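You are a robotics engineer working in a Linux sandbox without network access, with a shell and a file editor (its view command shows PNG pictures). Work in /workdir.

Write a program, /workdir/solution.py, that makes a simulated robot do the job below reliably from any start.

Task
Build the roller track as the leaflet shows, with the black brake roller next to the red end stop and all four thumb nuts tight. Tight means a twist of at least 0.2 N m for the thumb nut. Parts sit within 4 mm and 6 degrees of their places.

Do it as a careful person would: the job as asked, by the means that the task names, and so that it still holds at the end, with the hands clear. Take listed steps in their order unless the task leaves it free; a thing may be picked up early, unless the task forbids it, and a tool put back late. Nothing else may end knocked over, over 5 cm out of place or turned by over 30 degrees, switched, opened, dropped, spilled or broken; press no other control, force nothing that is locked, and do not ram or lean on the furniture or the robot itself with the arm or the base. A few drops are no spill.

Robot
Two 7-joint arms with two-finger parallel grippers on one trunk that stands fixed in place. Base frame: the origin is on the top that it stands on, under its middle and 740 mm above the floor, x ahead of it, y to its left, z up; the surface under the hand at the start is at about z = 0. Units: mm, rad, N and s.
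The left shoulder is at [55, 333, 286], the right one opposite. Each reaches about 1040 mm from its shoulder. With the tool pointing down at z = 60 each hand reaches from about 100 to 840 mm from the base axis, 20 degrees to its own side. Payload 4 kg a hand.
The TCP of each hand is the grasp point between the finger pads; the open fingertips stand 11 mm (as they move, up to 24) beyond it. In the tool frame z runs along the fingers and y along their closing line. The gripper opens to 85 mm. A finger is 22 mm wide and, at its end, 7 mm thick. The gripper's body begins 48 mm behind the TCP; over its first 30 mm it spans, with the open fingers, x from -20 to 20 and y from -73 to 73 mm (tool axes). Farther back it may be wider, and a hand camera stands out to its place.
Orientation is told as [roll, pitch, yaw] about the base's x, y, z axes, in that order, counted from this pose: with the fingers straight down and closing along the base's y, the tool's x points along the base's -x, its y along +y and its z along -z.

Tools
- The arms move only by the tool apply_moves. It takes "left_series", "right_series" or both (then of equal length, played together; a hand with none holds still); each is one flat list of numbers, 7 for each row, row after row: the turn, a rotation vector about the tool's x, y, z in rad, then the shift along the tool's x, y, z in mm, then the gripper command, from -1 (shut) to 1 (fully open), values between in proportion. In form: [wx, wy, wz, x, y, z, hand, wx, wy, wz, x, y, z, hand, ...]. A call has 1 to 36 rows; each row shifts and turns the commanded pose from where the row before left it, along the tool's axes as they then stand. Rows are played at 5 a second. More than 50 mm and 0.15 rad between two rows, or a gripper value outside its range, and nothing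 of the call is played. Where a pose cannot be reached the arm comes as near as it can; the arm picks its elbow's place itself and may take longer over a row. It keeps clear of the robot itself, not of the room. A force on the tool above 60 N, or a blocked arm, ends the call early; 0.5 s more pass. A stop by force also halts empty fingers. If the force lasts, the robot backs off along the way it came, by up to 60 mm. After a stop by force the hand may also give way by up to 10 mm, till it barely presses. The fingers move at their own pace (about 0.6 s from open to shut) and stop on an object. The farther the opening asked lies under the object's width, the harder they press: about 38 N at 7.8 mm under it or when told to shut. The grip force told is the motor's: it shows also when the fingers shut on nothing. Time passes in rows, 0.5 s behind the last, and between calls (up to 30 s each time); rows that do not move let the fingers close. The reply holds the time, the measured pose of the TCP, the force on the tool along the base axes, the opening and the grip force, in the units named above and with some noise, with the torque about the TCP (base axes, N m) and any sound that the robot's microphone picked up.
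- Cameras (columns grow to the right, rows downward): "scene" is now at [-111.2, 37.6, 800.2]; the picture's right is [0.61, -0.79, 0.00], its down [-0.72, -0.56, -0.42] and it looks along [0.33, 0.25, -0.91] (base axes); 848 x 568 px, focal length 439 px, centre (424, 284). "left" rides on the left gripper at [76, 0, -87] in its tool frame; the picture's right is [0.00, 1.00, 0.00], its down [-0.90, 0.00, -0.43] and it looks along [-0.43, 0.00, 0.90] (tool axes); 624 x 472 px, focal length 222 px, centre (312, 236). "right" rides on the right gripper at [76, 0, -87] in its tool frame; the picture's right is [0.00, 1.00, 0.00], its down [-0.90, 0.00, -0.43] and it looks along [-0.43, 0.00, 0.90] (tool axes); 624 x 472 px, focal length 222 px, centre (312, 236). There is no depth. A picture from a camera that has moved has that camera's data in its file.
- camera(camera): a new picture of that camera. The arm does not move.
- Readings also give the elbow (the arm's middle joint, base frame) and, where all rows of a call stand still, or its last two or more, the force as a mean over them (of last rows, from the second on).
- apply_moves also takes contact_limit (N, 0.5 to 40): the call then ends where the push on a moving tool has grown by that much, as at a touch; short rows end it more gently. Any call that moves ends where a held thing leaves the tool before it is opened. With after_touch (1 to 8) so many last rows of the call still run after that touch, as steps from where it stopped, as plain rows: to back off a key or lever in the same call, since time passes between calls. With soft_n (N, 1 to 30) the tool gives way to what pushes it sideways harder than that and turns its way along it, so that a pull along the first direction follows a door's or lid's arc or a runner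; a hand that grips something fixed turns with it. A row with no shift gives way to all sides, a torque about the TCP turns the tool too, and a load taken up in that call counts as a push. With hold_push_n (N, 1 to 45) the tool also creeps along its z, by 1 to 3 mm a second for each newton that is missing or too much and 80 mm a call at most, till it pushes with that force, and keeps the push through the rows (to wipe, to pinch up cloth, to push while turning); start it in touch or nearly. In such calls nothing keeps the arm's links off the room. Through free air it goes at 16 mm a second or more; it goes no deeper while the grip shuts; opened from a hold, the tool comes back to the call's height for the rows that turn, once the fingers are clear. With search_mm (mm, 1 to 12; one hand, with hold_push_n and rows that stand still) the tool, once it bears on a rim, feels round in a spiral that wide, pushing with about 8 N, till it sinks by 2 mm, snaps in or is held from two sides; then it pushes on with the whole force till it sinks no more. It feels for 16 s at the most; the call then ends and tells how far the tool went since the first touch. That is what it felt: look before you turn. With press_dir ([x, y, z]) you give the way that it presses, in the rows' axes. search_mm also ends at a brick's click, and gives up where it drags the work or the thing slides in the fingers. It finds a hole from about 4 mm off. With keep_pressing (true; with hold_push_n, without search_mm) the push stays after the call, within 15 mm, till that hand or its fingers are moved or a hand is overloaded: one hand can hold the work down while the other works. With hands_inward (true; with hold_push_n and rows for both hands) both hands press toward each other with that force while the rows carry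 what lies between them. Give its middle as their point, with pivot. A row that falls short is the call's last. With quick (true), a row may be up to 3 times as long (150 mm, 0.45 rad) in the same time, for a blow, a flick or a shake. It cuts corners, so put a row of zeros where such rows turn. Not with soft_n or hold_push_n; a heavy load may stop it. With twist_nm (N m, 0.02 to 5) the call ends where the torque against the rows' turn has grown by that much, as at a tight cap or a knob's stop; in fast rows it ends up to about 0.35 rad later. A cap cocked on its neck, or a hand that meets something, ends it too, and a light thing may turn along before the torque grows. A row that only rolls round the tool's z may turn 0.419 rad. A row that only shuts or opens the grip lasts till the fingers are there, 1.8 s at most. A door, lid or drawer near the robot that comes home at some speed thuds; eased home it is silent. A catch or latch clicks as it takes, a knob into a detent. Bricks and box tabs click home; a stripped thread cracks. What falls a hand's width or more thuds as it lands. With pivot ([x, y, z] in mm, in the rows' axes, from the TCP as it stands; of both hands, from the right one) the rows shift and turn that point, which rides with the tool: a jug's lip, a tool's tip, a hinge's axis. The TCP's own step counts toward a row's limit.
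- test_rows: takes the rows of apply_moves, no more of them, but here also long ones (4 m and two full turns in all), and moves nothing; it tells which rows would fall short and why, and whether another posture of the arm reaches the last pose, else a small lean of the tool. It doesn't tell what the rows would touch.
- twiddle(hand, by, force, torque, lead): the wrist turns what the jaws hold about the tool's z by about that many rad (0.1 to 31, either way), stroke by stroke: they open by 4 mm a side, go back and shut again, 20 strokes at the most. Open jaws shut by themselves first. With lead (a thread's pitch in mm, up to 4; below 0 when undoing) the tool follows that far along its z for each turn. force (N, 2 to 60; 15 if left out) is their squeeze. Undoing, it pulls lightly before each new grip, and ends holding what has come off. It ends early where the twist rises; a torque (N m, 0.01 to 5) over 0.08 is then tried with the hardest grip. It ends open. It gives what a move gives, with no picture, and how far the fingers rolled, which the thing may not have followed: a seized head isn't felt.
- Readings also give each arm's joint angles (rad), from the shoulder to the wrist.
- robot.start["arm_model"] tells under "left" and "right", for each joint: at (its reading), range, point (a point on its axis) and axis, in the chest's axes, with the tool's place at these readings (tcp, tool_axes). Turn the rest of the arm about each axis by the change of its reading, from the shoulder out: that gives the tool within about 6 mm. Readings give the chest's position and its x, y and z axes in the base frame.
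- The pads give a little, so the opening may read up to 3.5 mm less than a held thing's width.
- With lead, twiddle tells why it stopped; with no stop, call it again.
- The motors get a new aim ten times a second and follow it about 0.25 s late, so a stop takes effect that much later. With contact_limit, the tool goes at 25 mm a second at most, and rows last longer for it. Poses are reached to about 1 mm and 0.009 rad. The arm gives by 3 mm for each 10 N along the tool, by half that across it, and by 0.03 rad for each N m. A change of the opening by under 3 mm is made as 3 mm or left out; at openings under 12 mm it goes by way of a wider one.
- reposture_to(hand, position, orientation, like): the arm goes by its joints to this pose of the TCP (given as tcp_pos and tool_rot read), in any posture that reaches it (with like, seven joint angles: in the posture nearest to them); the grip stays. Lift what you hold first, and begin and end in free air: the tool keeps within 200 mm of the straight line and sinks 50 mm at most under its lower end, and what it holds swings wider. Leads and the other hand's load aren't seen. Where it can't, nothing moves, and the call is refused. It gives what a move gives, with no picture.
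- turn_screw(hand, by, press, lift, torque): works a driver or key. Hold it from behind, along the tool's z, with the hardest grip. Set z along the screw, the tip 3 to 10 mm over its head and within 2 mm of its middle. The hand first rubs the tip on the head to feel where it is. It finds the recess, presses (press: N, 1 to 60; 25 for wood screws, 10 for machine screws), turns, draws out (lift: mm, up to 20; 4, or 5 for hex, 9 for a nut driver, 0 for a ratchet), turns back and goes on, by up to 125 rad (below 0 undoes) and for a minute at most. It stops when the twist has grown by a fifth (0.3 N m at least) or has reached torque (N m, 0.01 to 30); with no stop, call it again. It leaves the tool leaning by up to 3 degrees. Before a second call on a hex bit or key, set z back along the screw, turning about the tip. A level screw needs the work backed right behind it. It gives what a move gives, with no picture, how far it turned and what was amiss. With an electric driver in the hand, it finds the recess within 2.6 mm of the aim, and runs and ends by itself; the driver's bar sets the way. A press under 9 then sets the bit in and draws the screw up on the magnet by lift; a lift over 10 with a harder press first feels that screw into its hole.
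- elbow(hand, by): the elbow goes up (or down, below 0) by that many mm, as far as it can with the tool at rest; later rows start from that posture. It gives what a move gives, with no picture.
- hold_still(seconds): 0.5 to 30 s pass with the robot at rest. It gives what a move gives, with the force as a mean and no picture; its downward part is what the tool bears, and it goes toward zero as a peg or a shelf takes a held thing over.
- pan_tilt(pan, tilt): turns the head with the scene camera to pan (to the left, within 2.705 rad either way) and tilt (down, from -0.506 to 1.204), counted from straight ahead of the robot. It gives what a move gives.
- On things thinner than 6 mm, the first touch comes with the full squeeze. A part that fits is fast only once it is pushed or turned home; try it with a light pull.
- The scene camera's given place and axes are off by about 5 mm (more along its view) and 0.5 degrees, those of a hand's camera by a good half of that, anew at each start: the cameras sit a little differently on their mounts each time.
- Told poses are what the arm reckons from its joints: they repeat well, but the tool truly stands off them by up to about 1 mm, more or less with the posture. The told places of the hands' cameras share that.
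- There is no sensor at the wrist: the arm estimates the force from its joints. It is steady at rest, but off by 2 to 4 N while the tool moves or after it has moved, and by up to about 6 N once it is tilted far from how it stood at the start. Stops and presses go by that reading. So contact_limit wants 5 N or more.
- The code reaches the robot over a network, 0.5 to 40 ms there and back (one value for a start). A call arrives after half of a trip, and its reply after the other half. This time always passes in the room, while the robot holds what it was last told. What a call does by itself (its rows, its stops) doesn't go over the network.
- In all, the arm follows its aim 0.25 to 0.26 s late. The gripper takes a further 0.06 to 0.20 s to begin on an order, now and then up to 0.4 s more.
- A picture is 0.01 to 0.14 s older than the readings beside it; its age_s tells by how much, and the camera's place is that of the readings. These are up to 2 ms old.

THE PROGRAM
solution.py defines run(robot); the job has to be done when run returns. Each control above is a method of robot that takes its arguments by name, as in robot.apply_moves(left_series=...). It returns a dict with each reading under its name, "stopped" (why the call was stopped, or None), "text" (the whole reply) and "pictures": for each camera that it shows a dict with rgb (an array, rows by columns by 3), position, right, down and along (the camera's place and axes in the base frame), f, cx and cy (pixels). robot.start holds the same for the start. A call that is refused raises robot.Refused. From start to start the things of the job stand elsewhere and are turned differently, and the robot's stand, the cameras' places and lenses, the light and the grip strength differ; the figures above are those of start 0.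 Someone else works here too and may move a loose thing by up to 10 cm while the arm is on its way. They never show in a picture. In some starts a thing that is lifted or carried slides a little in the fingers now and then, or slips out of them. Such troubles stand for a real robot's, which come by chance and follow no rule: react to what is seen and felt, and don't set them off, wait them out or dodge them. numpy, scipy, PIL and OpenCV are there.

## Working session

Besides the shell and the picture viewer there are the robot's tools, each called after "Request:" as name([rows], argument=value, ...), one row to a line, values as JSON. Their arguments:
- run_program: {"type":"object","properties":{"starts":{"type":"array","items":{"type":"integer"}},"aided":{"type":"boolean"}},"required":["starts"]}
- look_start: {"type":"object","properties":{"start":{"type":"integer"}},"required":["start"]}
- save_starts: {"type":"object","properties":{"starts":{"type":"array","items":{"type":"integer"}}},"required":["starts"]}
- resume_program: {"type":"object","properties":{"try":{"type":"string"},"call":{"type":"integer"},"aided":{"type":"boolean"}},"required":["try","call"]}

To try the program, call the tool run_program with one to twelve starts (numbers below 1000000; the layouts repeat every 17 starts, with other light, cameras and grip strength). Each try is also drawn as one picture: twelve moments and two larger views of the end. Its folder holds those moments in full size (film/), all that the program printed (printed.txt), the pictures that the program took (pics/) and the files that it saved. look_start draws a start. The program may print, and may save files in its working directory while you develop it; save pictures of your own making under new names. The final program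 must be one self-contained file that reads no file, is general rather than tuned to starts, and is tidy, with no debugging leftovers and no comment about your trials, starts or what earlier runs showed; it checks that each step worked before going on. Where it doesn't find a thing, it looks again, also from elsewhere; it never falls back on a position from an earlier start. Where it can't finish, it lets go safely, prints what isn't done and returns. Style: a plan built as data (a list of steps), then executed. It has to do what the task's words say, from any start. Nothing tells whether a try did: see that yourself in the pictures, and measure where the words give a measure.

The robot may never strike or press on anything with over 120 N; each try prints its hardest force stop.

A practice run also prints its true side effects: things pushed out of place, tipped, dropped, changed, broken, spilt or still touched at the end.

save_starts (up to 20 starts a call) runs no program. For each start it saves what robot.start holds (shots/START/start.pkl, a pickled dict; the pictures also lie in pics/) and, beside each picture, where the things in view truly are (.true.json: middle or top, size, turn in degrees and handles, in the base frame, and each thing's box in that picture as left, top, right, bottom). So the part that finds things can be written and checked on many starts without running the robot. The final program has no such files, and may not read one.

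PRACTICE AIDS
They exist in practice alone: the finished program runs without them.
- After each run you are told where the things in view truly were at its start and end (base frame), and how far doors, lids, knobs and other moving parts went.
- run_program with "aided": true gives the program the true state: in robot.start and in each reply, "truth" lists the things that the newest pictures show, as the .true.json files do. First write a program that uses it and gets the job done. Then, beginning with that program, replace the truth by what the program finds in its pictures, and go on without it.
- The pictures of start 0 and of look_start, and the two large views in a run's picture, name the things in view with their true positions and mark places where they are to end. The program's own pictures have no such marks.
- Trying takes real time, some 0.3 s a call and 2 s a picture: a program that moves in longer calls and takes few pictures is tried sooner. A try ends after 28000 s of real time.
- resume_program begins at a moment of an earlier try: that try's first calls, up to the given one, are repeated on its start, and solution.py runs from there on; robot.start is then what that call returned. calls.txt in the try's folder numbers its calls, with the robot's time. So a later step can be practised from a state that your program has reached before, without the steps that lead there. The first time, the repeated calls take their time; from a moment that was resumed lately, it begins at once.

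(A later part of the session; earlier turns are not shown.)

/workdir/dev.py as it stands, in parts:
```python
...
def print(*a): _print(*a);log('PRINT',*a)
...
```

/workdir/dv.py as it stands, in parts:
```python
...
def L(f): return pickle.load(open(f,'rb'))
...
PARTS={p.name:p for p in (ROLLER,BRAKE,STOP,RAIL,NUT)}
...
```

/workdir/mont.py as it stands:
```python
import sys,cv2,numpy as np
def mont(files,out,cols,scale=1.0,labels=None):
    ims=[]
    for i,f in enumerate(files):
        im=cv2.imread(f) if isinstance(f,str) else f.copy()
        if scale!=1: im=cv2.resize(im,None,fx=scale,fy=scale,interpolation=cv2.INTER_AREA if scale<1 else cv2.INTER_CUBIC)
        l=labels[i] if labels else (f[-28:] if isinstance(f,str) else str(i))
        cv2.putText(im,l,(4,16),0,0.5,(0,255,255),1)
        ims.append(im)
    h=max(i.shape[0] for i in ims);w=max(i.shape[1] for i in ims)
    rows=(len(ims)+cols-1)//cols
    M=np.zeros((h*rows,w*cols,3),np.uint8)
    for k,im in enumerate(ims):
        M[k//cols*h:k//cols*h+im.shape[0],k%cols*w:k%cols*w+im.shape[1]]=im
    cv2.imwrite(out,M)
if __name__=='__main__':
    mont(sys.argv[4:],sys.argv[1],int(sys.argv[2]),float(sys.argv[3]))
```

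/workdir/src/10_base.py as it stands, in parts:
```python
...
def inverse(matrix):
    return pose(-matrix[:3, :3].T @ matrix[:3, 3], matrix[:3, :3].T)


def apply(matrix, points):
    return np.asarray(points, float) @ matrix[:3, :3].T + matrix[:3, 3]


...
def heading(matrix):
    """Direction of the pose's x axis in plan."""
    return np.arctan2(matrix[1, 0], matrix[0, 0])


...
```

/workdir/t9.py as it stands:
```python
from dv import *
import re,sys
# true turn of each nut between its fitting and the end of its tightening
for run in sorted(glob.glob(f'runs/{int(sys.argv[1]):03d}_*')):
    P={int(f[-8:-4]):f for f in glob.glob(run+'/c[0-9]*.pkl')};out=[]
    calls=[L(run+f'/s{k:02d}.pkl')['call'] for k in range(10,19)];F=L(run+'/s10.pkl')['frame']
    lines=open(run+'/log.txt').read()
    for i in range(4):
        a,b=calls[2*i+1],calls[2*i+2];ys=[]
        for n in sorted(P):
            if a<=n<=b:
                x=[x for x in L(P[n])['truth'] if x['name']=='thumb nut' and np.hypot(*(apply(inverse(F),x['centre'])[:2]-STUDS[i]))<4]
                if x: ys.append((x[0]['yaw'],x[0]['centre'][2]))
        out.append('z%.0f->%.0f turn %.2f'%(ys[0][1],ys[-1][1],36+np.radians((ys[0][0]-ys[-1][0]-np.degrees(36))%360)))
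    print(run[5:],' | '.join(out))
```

Request:
run_program(starts=[39,40,53,42,43,44,49,50], aided=true)

```text
start 39: the program ran to its end; ended at 959 s after 538 calls; force stops 0; side effects: none; picture: runs/037_start39/film.png
truly, at the start (base frame, mm): track roller middle [143.0, 811.0, 22.0], turned 127.0 degrees; track roller middle [169.0, 776.0, 22.0], turned 127.0 degrees; track roller middle [221.0, 707.0, 22.0], turned 127.0 degrees; track roller middle [247.0, 673.0, 22.0], turned 127.0 degrees; brake roller middle [192.0, 746.0, 22.0], turned 127.0 degrees; end stop middle [338.0, 37.0, 26.0], turned -172.0 degrees; guide rail middle [328.0, 205.0, 16.0], turned -1.0 degrees; guide rail middle [307.0, 152.0, 16.0], turned -1.0 degrees; thumb nut middle [98.0, 63.0, 8.0], turned -175.0 degrees; thumb nut middle [168.0, 86.0, 8.0], turned -2.0 degrees; thumb nut middle [286.0, 53.0, 8.0], turned 86.0 degrees; thumb nut middle [288.0, 5.0, 8.0], turned 83.0 degrees; leaflet middle [501.0, 471.0, 133.0], turned -86.0 degrees; network card middle [330.0, -100.0, 26.0], turned -90.0 degrees; roll guide middle [235.0, -75.0, 27.0], turned -90.0 degrees; roll guide middle [235.0, -125.0, 27.0], turned -90.0 degrees
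truly, at the end (base frame, mm): track roller middle [254.0, 396.0, 30.0], turned 90.0 degrees; track roller middle [255.0, 546.0, 30.0], turned 90.0 degrees; track roller middle [254.0, 446.0, 30.0], turned 90.0 degrees; track roller middle [254.0, 495.0, 30.0], turned 90.0 degrees; brake roller middle [254.0, 345.0, 30.0], turned 90.0 degrees; end stop middle [255.0, 305.0, 40.0], turned -90.0 degrees; guide rail middle [186.0, 421.0, 56.0], turned 90.0 degrees; guide rail middle [323.0, 420.0, 56.0], turned 90.0 degrees; thumb nut middle [323.0, 268.0, 56.0], turned 82.0 degrees; thumb nut middle [187.0, 268.0, 56.0], turned -77.0 degrees; thumb nut middle [187.0, 572.0, 56.0], turned 124.0 degrees; thumb nut middle [323.0, 572.0, 56.0], turned 78.0 degrees; spare printer cover middle [325.0, -695.0, 32.0], turned -90.0 degrees; battery pack middle [175.0, -730.0, 28.0], turned -90.0 degrees; bearing clip middle [165.0, -670.0, 9.0], turned -90.0 degrees; bearing clip middle [165.0, -615.0, 9.0], turned -90.0 degrees
The track is built.

start 40: the program ran to its end; ended at 986 s after 568 calls; force stops 0; side effects: spare cover was pushed out of place; spare clip1 was pushed out of place; refit leaflet was pushed out of place; spare battery was pushed out of place; refit leaflet is still touched; picture: runs/037_start40/film.png
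truly, at the start (base frame, mm): track roller middle [241.0, 901.0, 22.0], turned 81.0 degrees; track roller middle [234.0, 859.0, 22.0], turned 81.0 degrees; track roller middle [220.0, 774.0, 22.0], turned 81.0 degrees; track roller middle [213.0, 731.0, 22.0], turned 81.0 degrees; brake roller middle [228.0, 822.0, 22.0], turned 81.0 degrees; end stop middle [384.0, 103.0, 26.0], turned 79.0 degrees; guide rail middle [408.0, 255.0, 16.0], turned 0.0 degrees; guide rail middle [438.0, 205.0, 16.0], turned -2.0 degrees; thumb nut middle [74.0, 159.0, 8.0], turned 175.0 degrees; thumb nut middle [185.0, 48.0, 8.0], turned 174.0 degrees; thumb nut middle [131.0, 236.0, 8.0], turned 111.0 degrees; thumb nut middle [244.0, 84.0, 8.0], turned 75.0 degrees; network card middle [380.0, -50.0, 26.0], turned -90.0 degrees; roll guide middle [285.0, -25.0, 27.0], turned -90.0 degrees; roll guide middle [285.0, -75.0, 27.0], turned -90.0 degrees; narrow label roll middle [405.0, -205.0, 37.0], turned 0.0 degrees
truly, at the end (base frame, mm): track roller middle [306.0, 445.0, 30.0], turned 90.0 degrees; track roller middle [305.0, 495.0, 30.0], turned 90.0 degrees; track roller middle [305.0, 545.0, 30.0], turned 90.0 degrees; track roller middle [305.0, 596.0, 30.0], turned 90.0 degrees; brake roller middle [304.0, 396.0, 30.0], turned 90.0 degrees; end stop middle [305.0, 355.0, 40.0], turned 90.0 degrees; guide rail middle [374.0, 470.0, 56.0], turned -90.0 degrees; guide rail middle [237.0, 471.0, 56.0], turned 90.0 degrees; thumb nut middle [237.0, 318.0, 56.0], turned 130.0 degrees; thumb nut middle [373.0, 622.0, 56.0], turned 156.0 degrees; thumb nut middle [373.0, 318.0, 56.0], turned 17.0 degrees; thumb nut middle [237.0, 622.0, 56.0], turned 118.0 degrees; leaflet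 middle [339.0, -843.0, 161.0], turned -72.0 degrees; spare printer cover middle [174.0, -699.0, 32.0], turned -73.0 degrees; bearing clip middle [215.0, -565.0, 9.0], turned -90.0 degrees; battery pack middle [59.0, -722.0, 28.0], turned -73.0 degrees
fit thumb nut 3: the fingers did not get the thumb nut
The track is built.

start 53: the program ran to its end; ended at 953 s after 535 calls; force stops 0; side effects: none; picture: runs/037_start53/film.png
truly, at the start (base frame, mm): track roller middle [286.0, 671.0, 22.0], turned 116.0 degrees; track roller middle [305.0, 633.0, 22.0], turned 116.0 degrees; track roller middle [342.0, 555.0, 22.0], turned 116.0 degrees; track roller middle [360.0, 516.0, 22.0], turned 116.0 degrees; brake roller middle [321.0, 599.0, 22.0], turned 116.0 degrees; end stop middle [430.0, -91.0, 26.0], turned -87.0 degrees; guide rail middle [328.0, 53.0, 16.0], turned 4.0 degrees; guide rail middle [340.0, 3.0, 16.0], turned 0.0 degrees; thumb nut middle [32.0, 107.0, 8.0], turned -178.0 degrees; thumb nut middle [98.0, -151.0, 8.0], turned -50.0 degrees; thumb nut middle [305.0, -68.0, 8.0], turned 62.0 degrees; thumb nut middle [224.0, -142.0, 8.0], turned -173.0 degrees; leaflet middle [576.0, 383.0, 133.0], turned -86.0 degrees; roller rest middle [322.0, 596.0, 6.0], turned -64.0 degrees; roll guide middle [285.0, -225.0, 27.0], turned -90.0 degrees; network card middle [380.0, -250.0, 26.0], turned -90.0 degrees
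truly, at the end (base frame, mm): track roller middle [306.0, 246.0, 30.0], turned 90.0 degrees; track roller middle [304.0, 296.0, 30.0], turned 90.0 degrees; track roller middle [305.0, 346.0, 30.0], turned 90.0 degrees; track roller middle [305.0, 395.0, 30.0], turned 90.0 degrees; brake roller middle [304.0, 195.0, 30.0], turned 90.0 degrees; end stop middle [305.0, 155.0, 40.0], turned -90.0 degrees; guide rail middle [237.0, 269.0, 56.0], turned -90.0 degrees; guide rail middle [374.0, 270.0, 56.0], turned -90.0 degrees; thumb nut middle [373.0, 118.0, 56.0], turned -178.0 degrees; thumb nut middle [237.0, 118.0, 56.0], turned 159.0 degrees; thumb nut middle [237.0, 422.0, 56.0], turned 91.0 degrees; thumb nut middle [373.0, 422.0, 56.0], turned -171.0 degrees; spare printer base middle [301.0, -620.0, 28.0], turned -90.0 degrees; bearing clip middle [215.0, -765.0, 9.0], turned -90.0 degrees; spare printer cover middle [375.0, -845.0, 32.0], turned -90.0 degrees; bearing clip middle [215.0, -820.0, 9.0], turned -90.0 degrees
fit thumb nut 3: stopped in row 8 (left hand): the held thing left the tool; the commanded pose is now the measured one
The track is built.

start 42: the program ran to its end; ended at 868 s after 489 calls; force stops 0; side effects: none; picture: runs/037_start42/film.png
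truly, at the start (base frame, mm): track roller middle [187.0, 692.0, 22.0], turned 114.0 degrees; track roller middle [205.0, 653.0, 22.0], turned 114.0 degrees; track roller middle [240.0, 574.0, 22.0], turned 114.0 degrees; track roller middle [258.0, 535.0, 22.0], turned 114.0 degrees; brake roller middle [220.0, 618.0, 22.0], turned 114.0 degrees; end stop middle [437.0, -86.0, 26.0], turned 124.0 degrees; guide rail middle [241.0, 51.0, 16.0], turned 2.0 degrees; guide rail middle [335.0, 4.0, 16.0], turned 1.0 degrees; thumb nut middle [185.0, -51.0, 8.0], turned 153.0 degrees; thumb nut middle [108.0, -159.0, 8.0], turned 177.0 degrees; thumb nut middle [291.0, -52.0, 8.0], turned -5.0 degrees; thumb nut middle [283.0, -147.0, 8.0], turned 90.0 degrees; roller rest middle [221.0, 616.0, 6.0], turned -66.0 degrees; roll guide middle [285.0, -225.0, 27.0], turned -90.0 degrees; network card middle [380.0, -250.0, 26.0], turned -90.0 degrees; leaflet middle [573.0, 303.0, 133.0], turned -93.0 degrees
truly, at the end (base frame, mm): track roller middle [305.0, 296.0, 30.0], turned 90.0 degrees; track roller middle [305.0, 246.0, 30.0], turned 90.0 degrees; track roller middle [304.0, 346.0, 30.0], turned 90.0 degrees; track roller middle [305.0, 396.0, 30.0], turned 90.0 degrees; brake roller middle [306.0, 195.0, 30.0], turned 90.0 degrees; end stop middle [305.0, 155.0, 40.0], turned 90.0 degrees; guide rail middle [237.0, 270.0, 56.0], turned -90.0 degrees; guide rail middle [372.0, 271.0, 56.0], turned 90.0 degrees; thumb nut middle [237.0, 118.0, 56.0], turned 90.0 degrees; thumb nut middle [373.0, 118.0, 56.0], turned -153.0 degrees; thumb nut middle [237.0, 422.0, 56.0], turned 27.0 degrees; thumb nut middle [373.0, 422.0, 56.0], turned 122.0 degrees; spare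 printer base middle [301.0, -620.0, 28.0], turned -90.0 degrees; bearing clip middle [215.0, -765.0, 9.0], turned -90.0 degrees; spare printer cover middle [375.0, -845.0, 32.0], turned -90.0 degrees; bearing clip middle [215.0, -820.0, 9.0], turned -90.0 degrees
The track is built.

start 43: the program ran to its end; ended at 910 s after 533 calls; force stops 0; side effects: none; picture: runs/037_start43/film.png
truly, at the start (base frame, mm): track roller middle [176.0, 461.0, 22.0], turned 108.0 degrees; track roller middle [190.0, 420.0, 22.0], turned 108.0 degrees; track roller middle [216.0, 338.0, 22.0], turned 108.0 degrees; track roller middle [230.0, 297.0, 22.0], turned 108.0 degrees; brake roller middle [201.0, 384.0, 22.0], turned 108.0 degrees; end stop middle [415.0, -238.0, 26.0], turned -95.0 degrees; guide rail middle [101.0, -152.0, 16.0], turned 178.0 degrees; guide rail middle [340.0, -197.0, 16.0], turned 0.0 degrees; thumb nut middle [147.0, -256.0, 8.0], turned 91.0 degrees; thumb nut middle [288.0, -331.0, 8.0], turned 54.0 degrees; thumb nut middle [282.0, -253.0, 8.0], turned 60.0 degrees; thumb nut middle [500.0, -306.0, 8.0], turned -158.0 degrees; leaflet middle [548.0, 77.0, 133.0], turned -77.0 degrees; roller rest middle [202.0, 382.0, 6.0], turned -72.0 degrees
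truly, at the end (base frame, mm): track roller middle [305.0, 95.0, 30.0], turned 90.0 degrees; track roller middle [306.0, 45.0, 30.0], turned 90.0 degrees; track roller middle [306.0, 146.0, 30.0], turned 90.0 degrees; track roller middle [306.0, 196.0, 30.0], turned 90.0 degrees; brake roller middle [306.0, -4.0, 30.0], turned 90.0 degrees; end stop middle [305.0, -45.0, 40.0], turned -90.0 degrees; guide rail middle [237.0, 69.0, 56.0], turned 90.0 degrees; guide rail middle [373.0, 71.0, 56.0], turned 90.0 degrees; thumb nut middle [373.0, -82.0, 56.0], turned 98.0 degrees; thumb nut middle [373.0, 222.0, 56.0], turned 151.0 degrees; thumb nut middle [237.0, 222.0, 56.0], turned 6.0 degrees; thumb nut middle [237.0, -82.0, 56.0], turned 140.0 degrees; print head middle [305.0, -605.0, 19.0], turned -90.0 degrees; narrow label roll middle [405.0, -605.0, 37.0], turned 0.0 degrees; platen roller middle [229.0, -603.0, 17.0], turned 0.0 degrees; parts board middle [330.0, -605.0, 6.0], turned -90.0 degrees
The track is built.

start 44: the program ran to its end; ended at 889 s after 534 calls; force stops 0; side effects: none; picture: runs/037_start44/film.png
truly, at the start (base frame, mm): track roller middle [342.0, 493.0, 22.0], turned 65.0 degrees; track roller middle [324.0, 454.0, 22.0], turned 65.0 degrees; track roller middle [287.0, 376.0, 22.0], turned 65.0 degrees; track roller middle [269.0, 337.0, 22.0], turned 65.0 degrees; brake roller middle [308.0, 420.0, 22.0], turned 65.0 degrees; end stop middle [396.0, -285.0, 26.0], turned -56.0 degrees; guide rail middle [340.0, -145.0, 16.0], turned 0.0 degrees; guide rail middle [340.0, -197.0, 16.0], turned 0.0 degrees; thumb nut middle [124.0, -137.0, 8.0], turned 79.0 degrees; thumb nut middle [162.0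, -331.0, 8.0], turned 64.0 degrees; thumb nut middle [255.0, -263.0, 8.0], turned 118.0 degrees; thumb nut middle [472.0, -405.0, 8.0], turned -88.0 degrees; leaflet middle [560.0, 98.0, 133.0], turned -91.0 degrees; roller rest middle [306.0, 418.0, 6.0], turned -115.0 degrees
truly, at the end (base frame, mm): track roller middle [306.0, 196.0, 30.0], turned 90.0 degrees; track roller middle [305.0, 146.0, 30.0], turned 90.0 degrees; track roller middle [305.0, 45.0, 30.0], turned 90.0 degrees; track roller middle [306.0, 95.0, 30.0], turned 90.0 degrees; brake roller middle [306.0, -5.0, 30.0], turned 90.0 degrees; end stop middle [304.0, -45.0, 40.0], turned -90.0 degrees; guide rail middle [237.0, 71.0, 56.0], turned -90.0 degrees; guide rail middle [372.0, 71.0, 56.0], turned 90.0 degrees; thumb nut middle [373.0, 222.0, 56.0], turned 96.0 degrees; thumb nut middle [237.0, -82.0, 56.0], turned -35.0 degrees; thumb nut middle [237.0, 222.0, 56.0], turned 2.0 degrees; thumb nut middle [373.0, -82.0, 56.0], turned -95.0 degrees; print head middle [305.0, -605.0, 19.0], turned -90.0 degrees; narrow label roll middle [405.0, -605.0, 37.0], turned 0.0 degrees; platen roller middle [229.0, -602.0, 17.0], turned 0.0 degrees; spare printer base middle [301.0, -820.0, 28.0], turned -90.0 degrees
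The track is built.

start 49: the program ran to its end; ended at 859 s after 519 calls; force stops 0; side effects: none; picture: runs/037_start49/film.png
truly, at the start (base frame, mm): track roller middle [107.0, 209.0, 22.0], turned 136.0 degrees; track roller middle [138.0, 179.0, 22.0], turned 136.0 degrees; track roller middle [200.0, 119.0, 22.0], turned 136.0 degrees; track roller middle [231.0, 89.0, 22.0], turned 136.0 degrees; brake roller middle [165.0, 153.0, 22.0], turned 136.0 degrees; end stop middle [733.0, -306.0, 26.0], turned -6.0 degrees; guide rail middle [370.0, -397.0, 16.0], turned -140.0 degrees; guide rail middle [565.0, -322.0, 16.0], turned 45.0 degrees; thumb nut middle [347.0, -503.0, 8.0], turned -36.0 degrees; thumb nut middle [523.0, -599.0, 8.0], turned 96.0 degrees; thumb nut middle [525.0, -467.0, 8.0], turned 140.0 degrees; thumb nut middle [649.0, -364.0, 8.0], turned -166.0 degrees; leaflet middle [515.0, 77.0, 133.0], turned -45.0 degrees; peel bar middle [601.0, -594.0, 14.0], turned -45.0 degrees; roll guide middle [643.0, -523.0, 27.0], turned -45.0 degrees; roll guide middle [679.0, -559.0, 27.0], turned -45.0 degrees
truly, at the end (base frame, mm): track roller middle [325.0, -177.0, 30.0], turned -45.0 degrees; track roller middle [289.0, -141.0, 30.0], turned -45.0 degrees; track roller middle [255.0, -105.0, 30.0], turned 135.0 degrees; track roller middle [219.0, -70.0, 30.0], turned 135.0 degrees; brake roller middle [360.0, -212.0, 30.0], turned 135.0 degrees; end stop middle [389.0, -240.0, 40.0], turned -45.0 degrees; guide rail middle [260.0, -207.0, 56.0], turned 135.0 degrees; guide rail middle [356.0, -111.0, 56.0], turned 135.0 degrees; thumb nut middle [367.0, -315.0, 56.0], turned -89.0 degrees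; thumb nut middle [248.0, -4.0, 56.0], turned 144.0 degrees; thumb nut middle [152.0, -100.0, 56.0], turned 141.0 degrees; thumb nut middle [463.0, -219.0, 56.0], turned 121.0 degrees
fit thumb nut 3: stopped in row 10 (right hand): the held thing left the tool; the commanded pose is now the measured one
The track is built.

start 50: the program ran to its end; ended at 838 s after 485 calls; force stops 0; side effects: none; picture: runs/037_start50/film.png
truly, at the start (base frame, mm): track roller middle [440.0, 378.0, 22.0], turned 70.0 degrees; track roller middle [425.0, 338.0, 22.0], turned 70.0 degrees; track roller middle [396.0, 257.0, 22.0], turned 70.0 degrees; track roller middle [381.0, 217.0, 22.0], turned 70.0 degrees; brake roller middle [412.0, 303.0, 22.0], turned 70.0 degrees; end stop middle [542.0, -380.0, 26.0], turned -85.0 degrees; guide rail middle [302.0, -225.0, 16.0], turned -174.0 degrees; guide rail middle [387.0, -293.0, 16.0], turned -1.0 degrees; thumb nut middle [158.0, -363.0, 8.0], turned -101.0 degrees; thumb nut middle [213.0, -396.0, 8.0], turned 89.0 degrees; thumb nut middle [388.0, -413.0, 8.0], turned 38.0 degrees; leaflet middle [611.0, -45.0, 133.0], turned -89.0 degrees; roller rest middle [411.0, 300.0, 6.0], turned -110.0 degrees; network card middle [380.0, -550.0, 26.0], turned -90.0 degrees; roll guide middle [285.0, -525.0, 27.0], turned -90.0 degrees
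truly, at the end (base frame, mm): track roller middle [305.0, -55.0, 30.0], turned 90.0 degrees; track roller middle [306.0, -4.0, 30.0], turned 90.0 degrees; track roller middle [305.0, 45.0, 30.0], turned 90.0 degrees; track roller middle [306.0, 96.0, 30.0], turned 90.0 degrees; brake roller middle [305.0, -105.0, 30.0], turned 90.0 degrees; end stop middle [305.0, -145.0, 40.0], turned -90.0 degrees; guide rail middle [237.0, -29.0, 56.0], turned -90.0 degrees; guide rail middle [374.0, -29.0, 56.0], turned -90.0 degrees; thumb nut middle [373.0, -182.0, 56.0], turned -148.0 degrees; thumb nut middle [373.0, 122.0, 56.0], turned 27.0 degrees; thumb nut middle [237.0, -182.0, 56.0], turned 42.0 degrees; thumb nut middle [237.0, 122.0, 56.0], turned 65.0 degrees; purple route label middle [266.0, 717.0, 75.0], turned -90.0 degrees; yellow route label middle [266.0, 656.0, 75.0], turned -90.0 degrees; label dispenser middle [301.0, 778.0, 38.0], turned -90.0 degrees; print head middle [305.0, -705.0, 19.0], turned -90.0 degrees
The track is built.
```

```bash
cd /workdir && python3 t9.py 37; python3 t8.py 37; grep -h "survey\|calibrate" runs/037_start40/log.txt runs/035_start23/log.txt runs/032_start23/log.txt | cut -c1-250; grep -n "apply r" runs/037_start40/log.txt | awk '{print}' | cut -c1-150 | head -12; grep -c "apply r" runs/037_start40/log.txt; tail -12 runs/037_start40/log.txt | cut -c1-200
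```

```text
037_start39 z62->56 turn 38.61 | z62->56 turn 38.55 | z62->56 turn 38.59 | z62->56 turn 38.62
037_start40 z62->56 turn 38.48 | z62->56 turn 38.54 | z62->56 turn 38.52 | z62->56 turn 38.55
037_start42 z62->56 turn 38.33 | z62->56 turn 38.31 | z62->56 turn 38.40 | z62->56 turn 38.40
037_start43 z62->56 turn 38.34 | z62->56 turn 38.40 | z62->56 turn 38.38 | z62->56 turn 38.36
037_start44 z62->56 turn 38.55 | z62->56 turn 38.59 | z62->56 turn 38.64 | z62->56 turn 38.59
037_start49 z62->56 turn 38.38 | z62->56 turn 38.31 | z62->56 turn 38.41 | z62->56 turn 38.34
037_start50 z62->56 turn 38.55 | z62->56 turn 38.55 | z62->56 turn 38.52 | z62->56 turn 38.57
037_start53 z62->56 turn 38.47 | z62->56 turn 38.33 | z62->56 turn 38.47 | z62->56 turn 38.50
037_start39  l r273 off 1.2 F  5 dq3 2.1 l    0 | l r359 off 1.3 F  5 dq3 2.5 l    0 | r r612 off 8.7 F  6 dq3 1.0 l 0.42 | r r659 off 1.7 F  4 dq3 1.7 l    0
037_start40  l r341 off 1.2 F  5 dq3 2.3 l    0 | l r429 off 1.6 F  6 dq3 2.5 l    0 | r r671 off 7.3 F  4 dq3 0.9 l 0.42 | l r318 off 1.6 F  5 dq3 2.0 l    0
037_start42  l r207 off12.8 F  9 dq3 0.4 l-0.42 | l r330 off 1.5 F  7 dq3 2.3 l    0 | l r282 off 1.6 F  5 dq3 1.1 l    0 | l r384 off 1.5 F  4 dq3 1.4 l    0
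037_start43  r r584 off 1.4 F  6 dq3 2.3 l    0 | r r640 off 1.4 F  5 dq3 2.0 l    0 | r r310 off 1.5 F  5 dq3 1.2 l    0 | l r523 off 2.2 F  7 dq3 1.7 l    0
037_start44  r r584 off 1.9 F  7 dq3 2.4 l    0 | r r640 off 1.7 F  6 dq3 2.2 l    0 | l r453 off 1.9 F  6 dq3 2.0 l    0 | r r405 off 1.4 F  6 dq3 1.9 l    0
037_start49  r r253 off 1.3 F  6 dq3 1.5 l    0 | r r382 off 1.5 F  8 dq3 2.6 l    0 | r r313 off 1.5 F  6 dq3 1.1 l    0 | r r424 off 2.3 F  6 dq3 1.7 l    0
037_start50  r r490 off 1.7 F  6 dq3 2.3 l    0 | r r555 off 1.3 F  6 dq3 2.3 l    0 | l r546 off 1.9 F  5 dq3 2.2 l    0 | l r605 off 1.3 F  5 dq3 1.7 l    0
037_start53  l r207 off12.8 F 10 dq3 0.4 l-0.42 | l r331 off 1.4 F  7 dq3 2.4 l    0 | l r282 off 1.5 F  6 dq3 1.5 l    0 | r r552 off 1.5 F  5 dq3 1.7 l    0
   survey [308. 460.   0. -88.   0.] wall [758.5  26.5   0.    2.    0. ] leaflets [520. 580.   0.  -2.   0.]
   calibrate [305.1 469.8  -0.  -90.    0. ] [ 2.  -1.2 -0.8  4.1  1.1 -2.5] [ 1.5 -1.9 -6.3  3.1 -0.5 -1.1] leaflets [515.  577.5   0.   -2.    0. ]
   survey [300. 468.   0. -90.   0.] wall [728.   0.   0.   0.   0.] leaflets [512. 580.   0.  -2.   0.] [ 528. -424.    0.    0.    0.]
   calibrate [304.6 470.5  -0.  -89.8   0. ] [ 0.8 -0.7 -1.6 -4.4 -2.1 -0.7] [-1.8 -1.4  2.2 -0.4 -4.9 -2.3] leaflets [514.5 582.5   0.   -2.    0. ] [ 528. -424.    0.    0.    0.]
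   survey [300. 468.   0. -90.   0.] wall [728.   0.   0.   0.   0.] leaflets [512. 580.   0.  -2.   0.] [ 528. -424.    0.    0.    0.]
   calibrate [304.6 470.4  -0.  -89.8   0. ] [ 0.9 -0.7 -1.6 -4.5 -2.6 -1.3] [-1.7 -1.3  2.2 -0.3 -5.2 -2.6] leaflets [514.5 582.5   0.   -2.    0. ] [ 528. -424.    0.    0.    0.]
5:   [2 apply r 8 t=4.8]  [377.8 321.5 150.1] w 85.2 0.0 F [-0.3 -1.8  0.8] Tz 0.03 q [ 1.2  0.9 -0.   2.4] 
7:   [4 apply r 14 t=8.1]  [308.  321.2 150. ] w 85.2 0.0 F [ 1.1 -0.4  0.4] Tz 0.02 q [ 1.1  1.  -0.1  1.2] 
9:   [6 apply r 12 t=11.1]  [307.9 391.2 149.6] w 85.2 0.0 F [ 0.4 -1.4  0.4] Tz -0.02 q [ 1.4  1.1  0.4 -0.4] 
11:   [8 apply r 18 t=15.2]  [238.4 390.8 149.3] w 85.2 0.0 F [-0.2 -0.3  0.3] Tz -0.15 q [ 1.4  1.   0.6 -2.1] 
13:   [10 apply r 36 t=23.1]  [ 391.  -650.5  293.8] w 85.2 0.1 F [0.7 0.2 0.6] Tz -0.05 q [-0.1  0.5  1.1 -1.5] 
14:   [11 apply r 5 t=24.6]  [ 291.3 -692.   309.4] w 85.2 0.2 F [ 0.2  0.4 -0.4] Tz -0.09 q [-0.2  0.5  1.2 -1.5] 
452:   [302 apply r 29 t=500.6]  [ 77.  156.9 108.9] w 36.4 0.0 F [1.3 0.3 0.3] Tz -0.04 q [ 1.7  0.6  0.3 -1.8] 
456:   [305 apply r 2 t=501.7]  [ 77.1 157.3  53.5] w 36.4 0.1 F [0.2 0.3 1.1] Tz 0.06 q [ 1.6  0.7  0.3 -1.7] 
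457:   [306 apply r 5 t=503.2] {'contact_limit': 12} [ 77.1 157.1  28.9] w 36.4 0.1 F [1.4 0.7 0.7] Tz 0.04 q [ 1.6  0.7  0.2 -1.7] 
458:   [307 apply r 1 t=504.4]  [ 77.1 157.1  29. ] w 0.0 31.3 F [1.4 0.7 0.7] Tz 0.04 q [ 1.6  0.7  0.2 -1.7] 
460:   [308 apply r 1 t=505.5]  [ 77.1 157.1  28.9] w 34.0 0.1 F [1.5 0.7 0.7] Tz 0.04 q [ 1.6  0.7  0.2 -1.7] 
461:   [309 apply r 4 t=506.8]  [ 77.2 156.6 109.8] w 34.0 0.0 F [ 0.5 -1.1  0.2] Tz -0.12 q [ 1.7  0.6  0.4 -1.8] 
176
   seat_in [0. 0. 0. 0. 0. 0.]
   seated fit guide rail 2 [-0.5 -1.   0.2 -0.1 -1.6 -1.5] err [-0.8 -0.8  0.1] -0.0
   seated fit thumb nut 1 [ 0.1 -0.1 -6.2  0.  -0.1 -0. ] err [-0.1 -0.3 -0.3]
   seated fit thumb nut 2 [ 0.   0.2 -6.2 -0.  -0.1 -0. ] err [ 0.2 -0.2 -0.2]
   seated fit thumb nut 3 NONE err [ 0.3 -0.2  6. ]
   seated fit thumb nut 4 [ 0.7 -0.3 -5.2  0.   0.1 -0. ] err [-0.1 -0.9  0.7]
   [566 apply l 19 t=980.8]  [237.4 317.5 150.2] w 85.2 0.0 F [ 1.1 -0.4 -0.3] Tz 0.09 q [-0.4  0.2 -0.3 -0.3] 
   [567 pic left]
   seated fit thumb nut 3 [ 0.6 -0.  -5.4  0.   0.1 -0. ] err [ 0.2 -0.8  0.6]
   [568 apply l 21 t=986.4]  [-77.2 736.6 311. ] w 85.2 0.0 F [-0.3  0.8  0.6] Tz 0.05 q [-1.6  0.3  0.3  0.6] 
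PRINT The track is built.
END 568 986.4 MB 444
```

View /workdir/runs/037_start40/film.png

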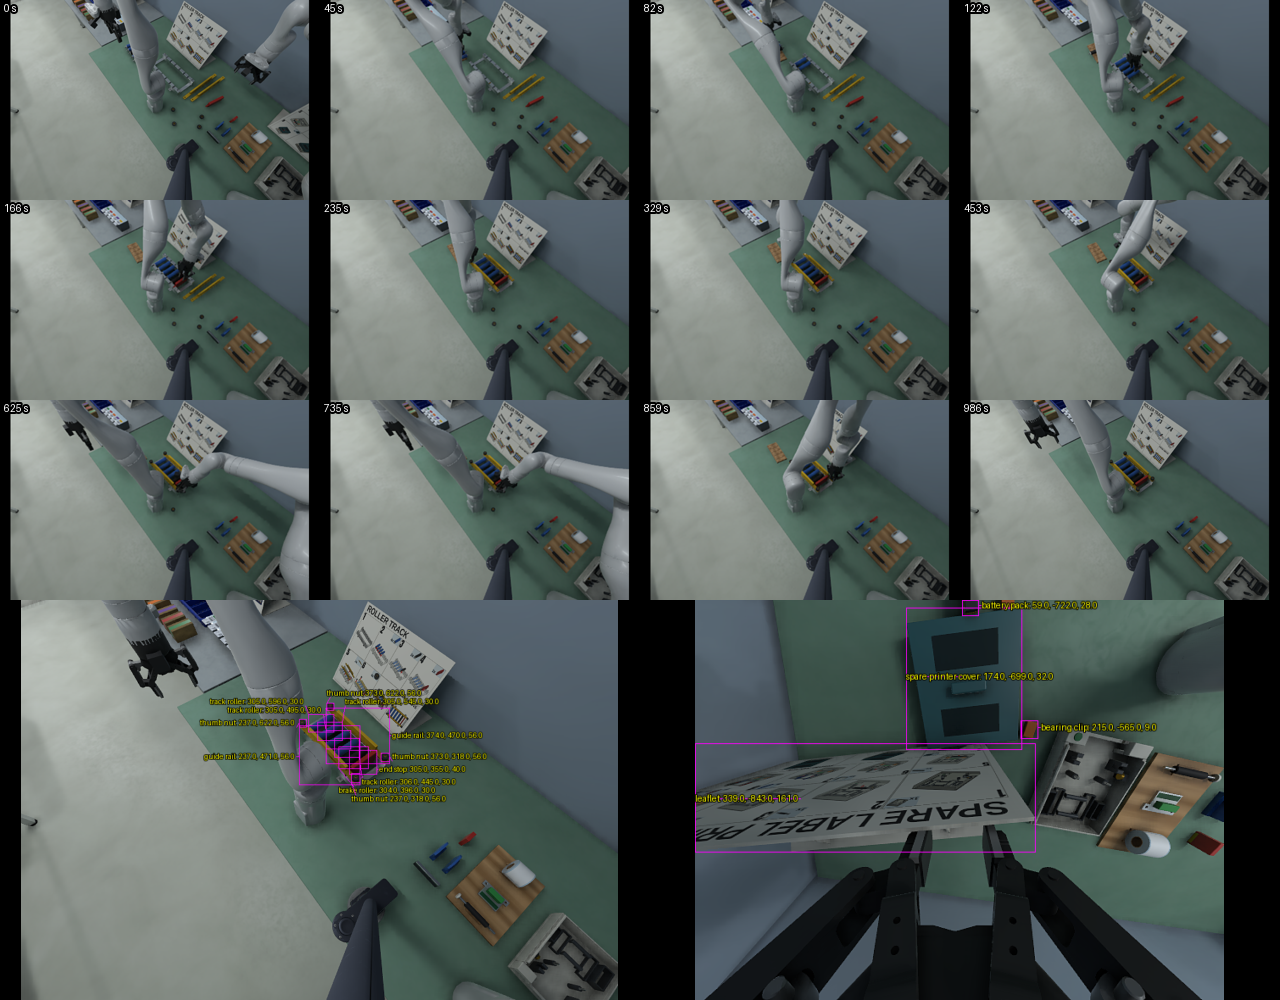

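```bash
cd /workdir && cat > t10.py <<'E'
from dv import *
import re,collections
D=collections.defaultdict(dict)
for run in sorted(glob.glob('runs/0[23][0-9]_*')):
    n=int(run.split('start')[1])%17
    if not os.path.exists(run+'/s03.pkl'): continue
    F=L(run+'/s03.pkl')['frame']
    for f in sorted(glob.glob(run+'/c[0-9]*.pkl'))[:16]:
        for x in L(f)['truth'] or []:
            c=apply(inverse(F),x['centre'])
            D[n].setdefault((x['name'],round(c[0]/40),round(c[1]/40)),(c.round(),x['size'],round(x['yaw']-np.degrees(heading(F)))))
for n in sorted(D):
    print(n,'; '.join(f'{k[0][:14]} {v[0]} {v[2]}' for k,v in D[n].items() if v[0][2]+v[1][2]/2>75 and k[0] not in PARTS))
    P=np.array([v[0] for k,v in D[n].items() if k[0] in PARTS]);print('    parts x',P[:,0].min(),P[:,0].max(),'y',P[:,1].min(),P[:,1].max())
print({(k[0],tuple(v[1])) for n in D for k,v in D[n].items()})
E
python3 t10.py
```

```text
0 leaflet [-20. 314. 133.] 0; leaflet [925. 308. 133.] -1; leaflet [-20. 314. 133.] 0
    parts x -416.0 402.0 y -208.0 156.0
1 label dispense [-807.   -3.   38.] 0; leaflet [-36. 276. 133.] -9; platen roller [673. -77.  17.] 90
    parts x -423.0 429.0 y -233.0 85.0
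2 leaflet [-112.  271.  133.] 4; leaflet [891. 315. 133.] 0
    parts x -400.0 423.0 y -273.0 125.0
3 leaflet [ 37. 287. 133.] -7; label dispense [-808.   -4.   38.] 0
    parts x -400.0 445.0 y -155.0 142.0
4 leaflet [-68. 253. 133.] 1; leaflet [890. 313. 133.] 0
    parts x -405.0 405.0 y -218.0 120.0
5 leaflet [-51. 246. 133.] 4; leaflet [891. 312. 133.] 0
    parts x -390.0 416.0 y -156.0 84.0
6 leaflet [-101.  305.  133.] -2; leaflet [1158.  204.  133.] -4
    parts x -431.0 422.0 y -232.0 132.0
7 leaflet [-46. 259. 133.] 13
    parts x -425.0 420.0 y -176.0 253.0
8 leaflet [-32. 269. 133.] -3; leaflet [891. 313. 133.] 0
    parts x -422.0 429.0 y -197.0 132.0
9 leaflet [ -6. 242. 133.] 13; label dispense [-807.   -5.   38.] 0
    parts x -390.0 402.0 y -204.0 195.0
10 leaflet [-27. 256. 133.] -1; label dispense [-807.   -4.   38.] 0
    parts x -422.0 476.0 y -181.0 168.0
11 leaflet [-131.  287.  133.] 2; label dispense [-808.   -4.   38.] 0
    parts x -435.0 360.0 y -242.0 88.0
13 leaflet [-40. 304. 133.] 1; label dispense [-807.   -3.   38.] 0; platen roller [673. -77.  17.] 90
    parts x -402.0 372.0 y -243.0 155.0
14 leaflet [ -7. 312. 133.] 0
    parts x -399.0 451.0 y -215.0 130.0
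15 leaflet [-19. 313. 133.] 0
    parts x -401.0 465.0 y -216.0 196.0
16 label dispense [-807.   -4.   38.] 0; leaflet [ 16. 306. 133.] 1; platen roller [673. -76.  17.] 90
    parts x -407.0 431.0 y -147.0 237.0
{('roll guide', (16.0, 60.0, 54.0)), ('narrow label roll', (58.0, 58.0, 52.0)), ('thumb nut', (27.0, 27.0, 16.0)), ('peel bar', (88.0, 10.0, 28.0)), ('roller rest', (216.0, 90.0, 12.0)), ('platen roller', (18.0, 18.0, 125.0)), ('end stop', (16.0, 144.0, 52.0)), ('parts board', (160.0, 250.0, 12.0)), ('spare printer base', (168.0, 208.0, 55.0)), ('yellow route label', (46.0, 78.0, 0.0)), ('guide rail', (330.0, 21.0, 32.0)), ('print head', (82.0, 50.0, 22.0)), ('track roller', (28.0, 28.0, 144.0)), ('network card', (12.0, 36.0, 52.0)), ('brake roller', (28.0, 28.0, 144.0)), ('green-taped parcel', (57.0, 110.0, 56.0)), ('label dispenser', (310.0, 98.0, 75.0)), ('bearing clip', (20.0, 29.0, 17.0)), ('battery pack', (18.0, 50.0, 56.0)), ('spare printer cover', (168.0, 183.0, 63.0)), ('leaflet', (420.0, 193.0, 265.0)), ('purple route label', (46.0, 78.0, 0.0))}
```

Request:
save_starts(starts=[102,103,104,105,106,107,108,109,110,111,112,113,114,115,116,117,118,119,120,121])

```text
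shots/102: start.pkl, pics/000_scene.true.json, pics/000_right.true.json, pics/000_left.true.json
shots/103: start.pkl, pics/000_scene.true.json, pics/000_right.true.json, pics/000_left.true.json
shots/104: start.pkl, pics/000_scene.true.json, pics/000_right.true.json, pics/000_left.true.json
shots/105: start.pkl, pics/000_scene.true.json, pics/000_right.true.json, pics/000_left.true.json
shots/106: start.pkl, pics/000_scene.true.json, pics/000_right.true.json, pics/000_left.true.json
shots/107: start.pkl, pics/000_scene.true.json, pics/000_right.true.json, pics/000_left.true.json
shots/108: start.pkl, pics/000_scene.true.json, pics/000_right.true.json, pics/000_left.true.json
shots/109: start.pkl, pics/000_scene.true.json, pics/000_right.true.json, pics/000_left.true.json
shots/110: start.pkl, pics/000_scene.true.json, pics/000_right.true.json, pics/000_left.true.json
shots/111: start.pkl, pics/000_scene.true.json, pics/000_right.true.json, pics/000_left.true.json
shots/112: start.pkl, pics/000_scene.true.json, pics/000_right.true.json, pics/000_left.true.json
shots/113: start.pkl, pics/000_scene.true.json, pics/000_right.true.json, pics/000_left.true.json
shots/114: start.pkl, pics/000_scene.true.json, pics/000_right.true.json, pics/000_left.true.json
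shots/115: start.pkl, pics/000_scene.true.json, pics/000_right.true.json, pics/000_left.true.json
shots/116: start.pkl, pics/000_scene.true.json, pics/000_right.true.json, pics/000_left.true.json
shots/117: start.pkl, pics/000_scene.true.json, pics/000_right.true.json, pics/000_left.true.json
shots/118: start.pkl, pics/000_scene.true.json, pics/000_right.true.json, pics/000_left.true.json
shots/119: start.pkl, pics/000_scene.true.json, pics/000_right.true.json, pics/000_left.true.json
shots/120: start.pkl, pics/000_scene.true.json, pics/000_right.true.json, pics/000_left.true.json
shots/121: start.pkl, pics/000_scene.true.json, pics/000_right.true.json, pics/000_left.true.json
```

Request:
save_starts(starts=[122,123,124,125,126,127,128,129,130,131,132,133,134,135,136,137,138,139,140,141])

```text
shots/122: start.pkl, pics/000_scene.true.json, pics/000_right.true.json, pics/000_left.true.json
shots/123: start.pkl, pics/000_scene.true.json, pics/000_right.true.json, pics/000_left.true.json
shots/124: start.pkl, pics/000_scene.true.json, pics/000_right.true.json, pics/000_left.true.json
shots/125: start.pkl, pics/000_scene.true.json, pics/000_right.true.json, pics/000_left.true.json
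shots/126: start.pkl, pics/000_scene.true.json, pics/000_right.true.json, pics/000_left.true.json
shots/127: start.pkl, pics/000_scene.true.json, pics/000_right.true.json, pics/000_left.true.json
shots/128: start.pkl, pics/000_scene.true.json, pics/000_right.true.json, pics/000_left.true.json
shots/129: start.pkl, pics/000_scene.true.json, pics/000_right.true.json, pics/000_left.true.json
shots/130: start.pkl, pics/000_scene.true.json, pics/000_right.true.json, pics/000_left.true.json
shots/131: start.pkl, pics/000_scene.true.json, pics/000_right.true.json, pics/000_left.true.json
shots/132: start.pkl, pics/000_scene.true.json, pics/000_right.true.json, pics/000_left.true.json
shots/133: start.pkl, pics/000_scene.true.json, pics/000_right.true.json, pics/000_left.true.json
shots/134: start.pkl, pics/000_scene.true.json, pics/000_right.true.json, pics/000_left.true.json
shots/135: start.pkl, pics/000_scene.true.json, pics/000_right.true.json, pics/000_left.true.json
shots/136: start.pkl, pics/000_scene.true.json, pics/000_right.true.json, pics/000_left.true.json
shots/137: start.pkl, pics/000_scene.true.json, pics/000_right.true.json, pics/000_left.true.json
shots/138: start.pkl, pics/000_scene.true.json, pics/000_right.true.json, pics/000_left.true.json
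shots/139: start.pkl, pics/000_scene.true.json, pics/000_right.true.json, pics/000_left.true.json
shots/140: start.pkl, pics/000_scene.true.json, pics/000_right.true.json, pics/000_left.true.json
shots/141: start.pkl, pics/000_scene.true.json, pics/000_right.true.json, pics/000_left.true.json
```

Request:
save_starts(starts=[142,143,144,145,146,147,148,149,150,151,152,153,154,155,156,157,158,159,160,161])

```text
shots/142: start.pkl, pics/000_scene.true.json, pics/000_right.true.json, pics/000_left.true.json
shots/143: start.pkl, pics/000_scene.true.json, pics/000_right.true.json, pics/000_left.true.json
shots/144: start.pkl, pics/000_scene.true.json, pics/000_right.true.json, pics/000_left.true.json
shots/145: start.pkl, pics/000_scene.true.json, pics/000_right.true.json, pics/000_left.true.json
shots/146: start.pkl, pics/000_scene.true.json, pics/000_right.true.json, pics/000_left.true.json
shots/147: start.pkl, pics/000_scene.true.json, pics/000_right.true.json, pics/000_left.true.json
shots/148: start.pkl, pics/000_scene.true.json, pics/000_right.true.json, pics/000_left.true.json
shots/149: start.pkl, pics/000_scene.true.json, pics/000_right.true.json, pics/000_left.true.json
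shots/150: start.pkl, pics/000_scene.true.json, pics/000_right.true.json, pics/000_left.true.json
shots/151: start.pkl, pics/000_scene.true.json, pics/000_right.true.json, pics/000_left.true.json
shots/152: start.pkl, pics/000_scene.true.json, pics/000_right.true.json, pics/000_left.true.json
shots/153: start.pkl, pics/000_scene.true.json, pics/000_right.true.json, pics/000_left.true.json
shots/154: start.pkl, pics/000_scene.true.json, pics/000_right.true.json, pics/000_left.true.json
shots/155: start.pkl, pics/000_scene.true.json, pics/000_right.true.json, pics/000_left.true.json
shots/156: start.pkl, pics/000_scene.true.json, pics/000_right.true.json, pics/000_left.true.json
shots/157: start.pkl, pics/000_scene.true.json, pics/000_right.true.json, pics/000_left.true.json
shots/158: start.pkl, pics/000_scene.true.json, pics/000_right.true.json, pics/000_left.true.json
shots/159: start.pkl, pics/000_scene.true.json, pics/000_right.true.json, pics/000_left.true.json
shots/160: start.pkl, pics/000_scene.true.json, pics/000_right.true.json, pics/000_left.true.json
shots/161: start.pkl, pics/000_scene.true.json, pics/000_right.true.json, pics/000_left.true.json
```

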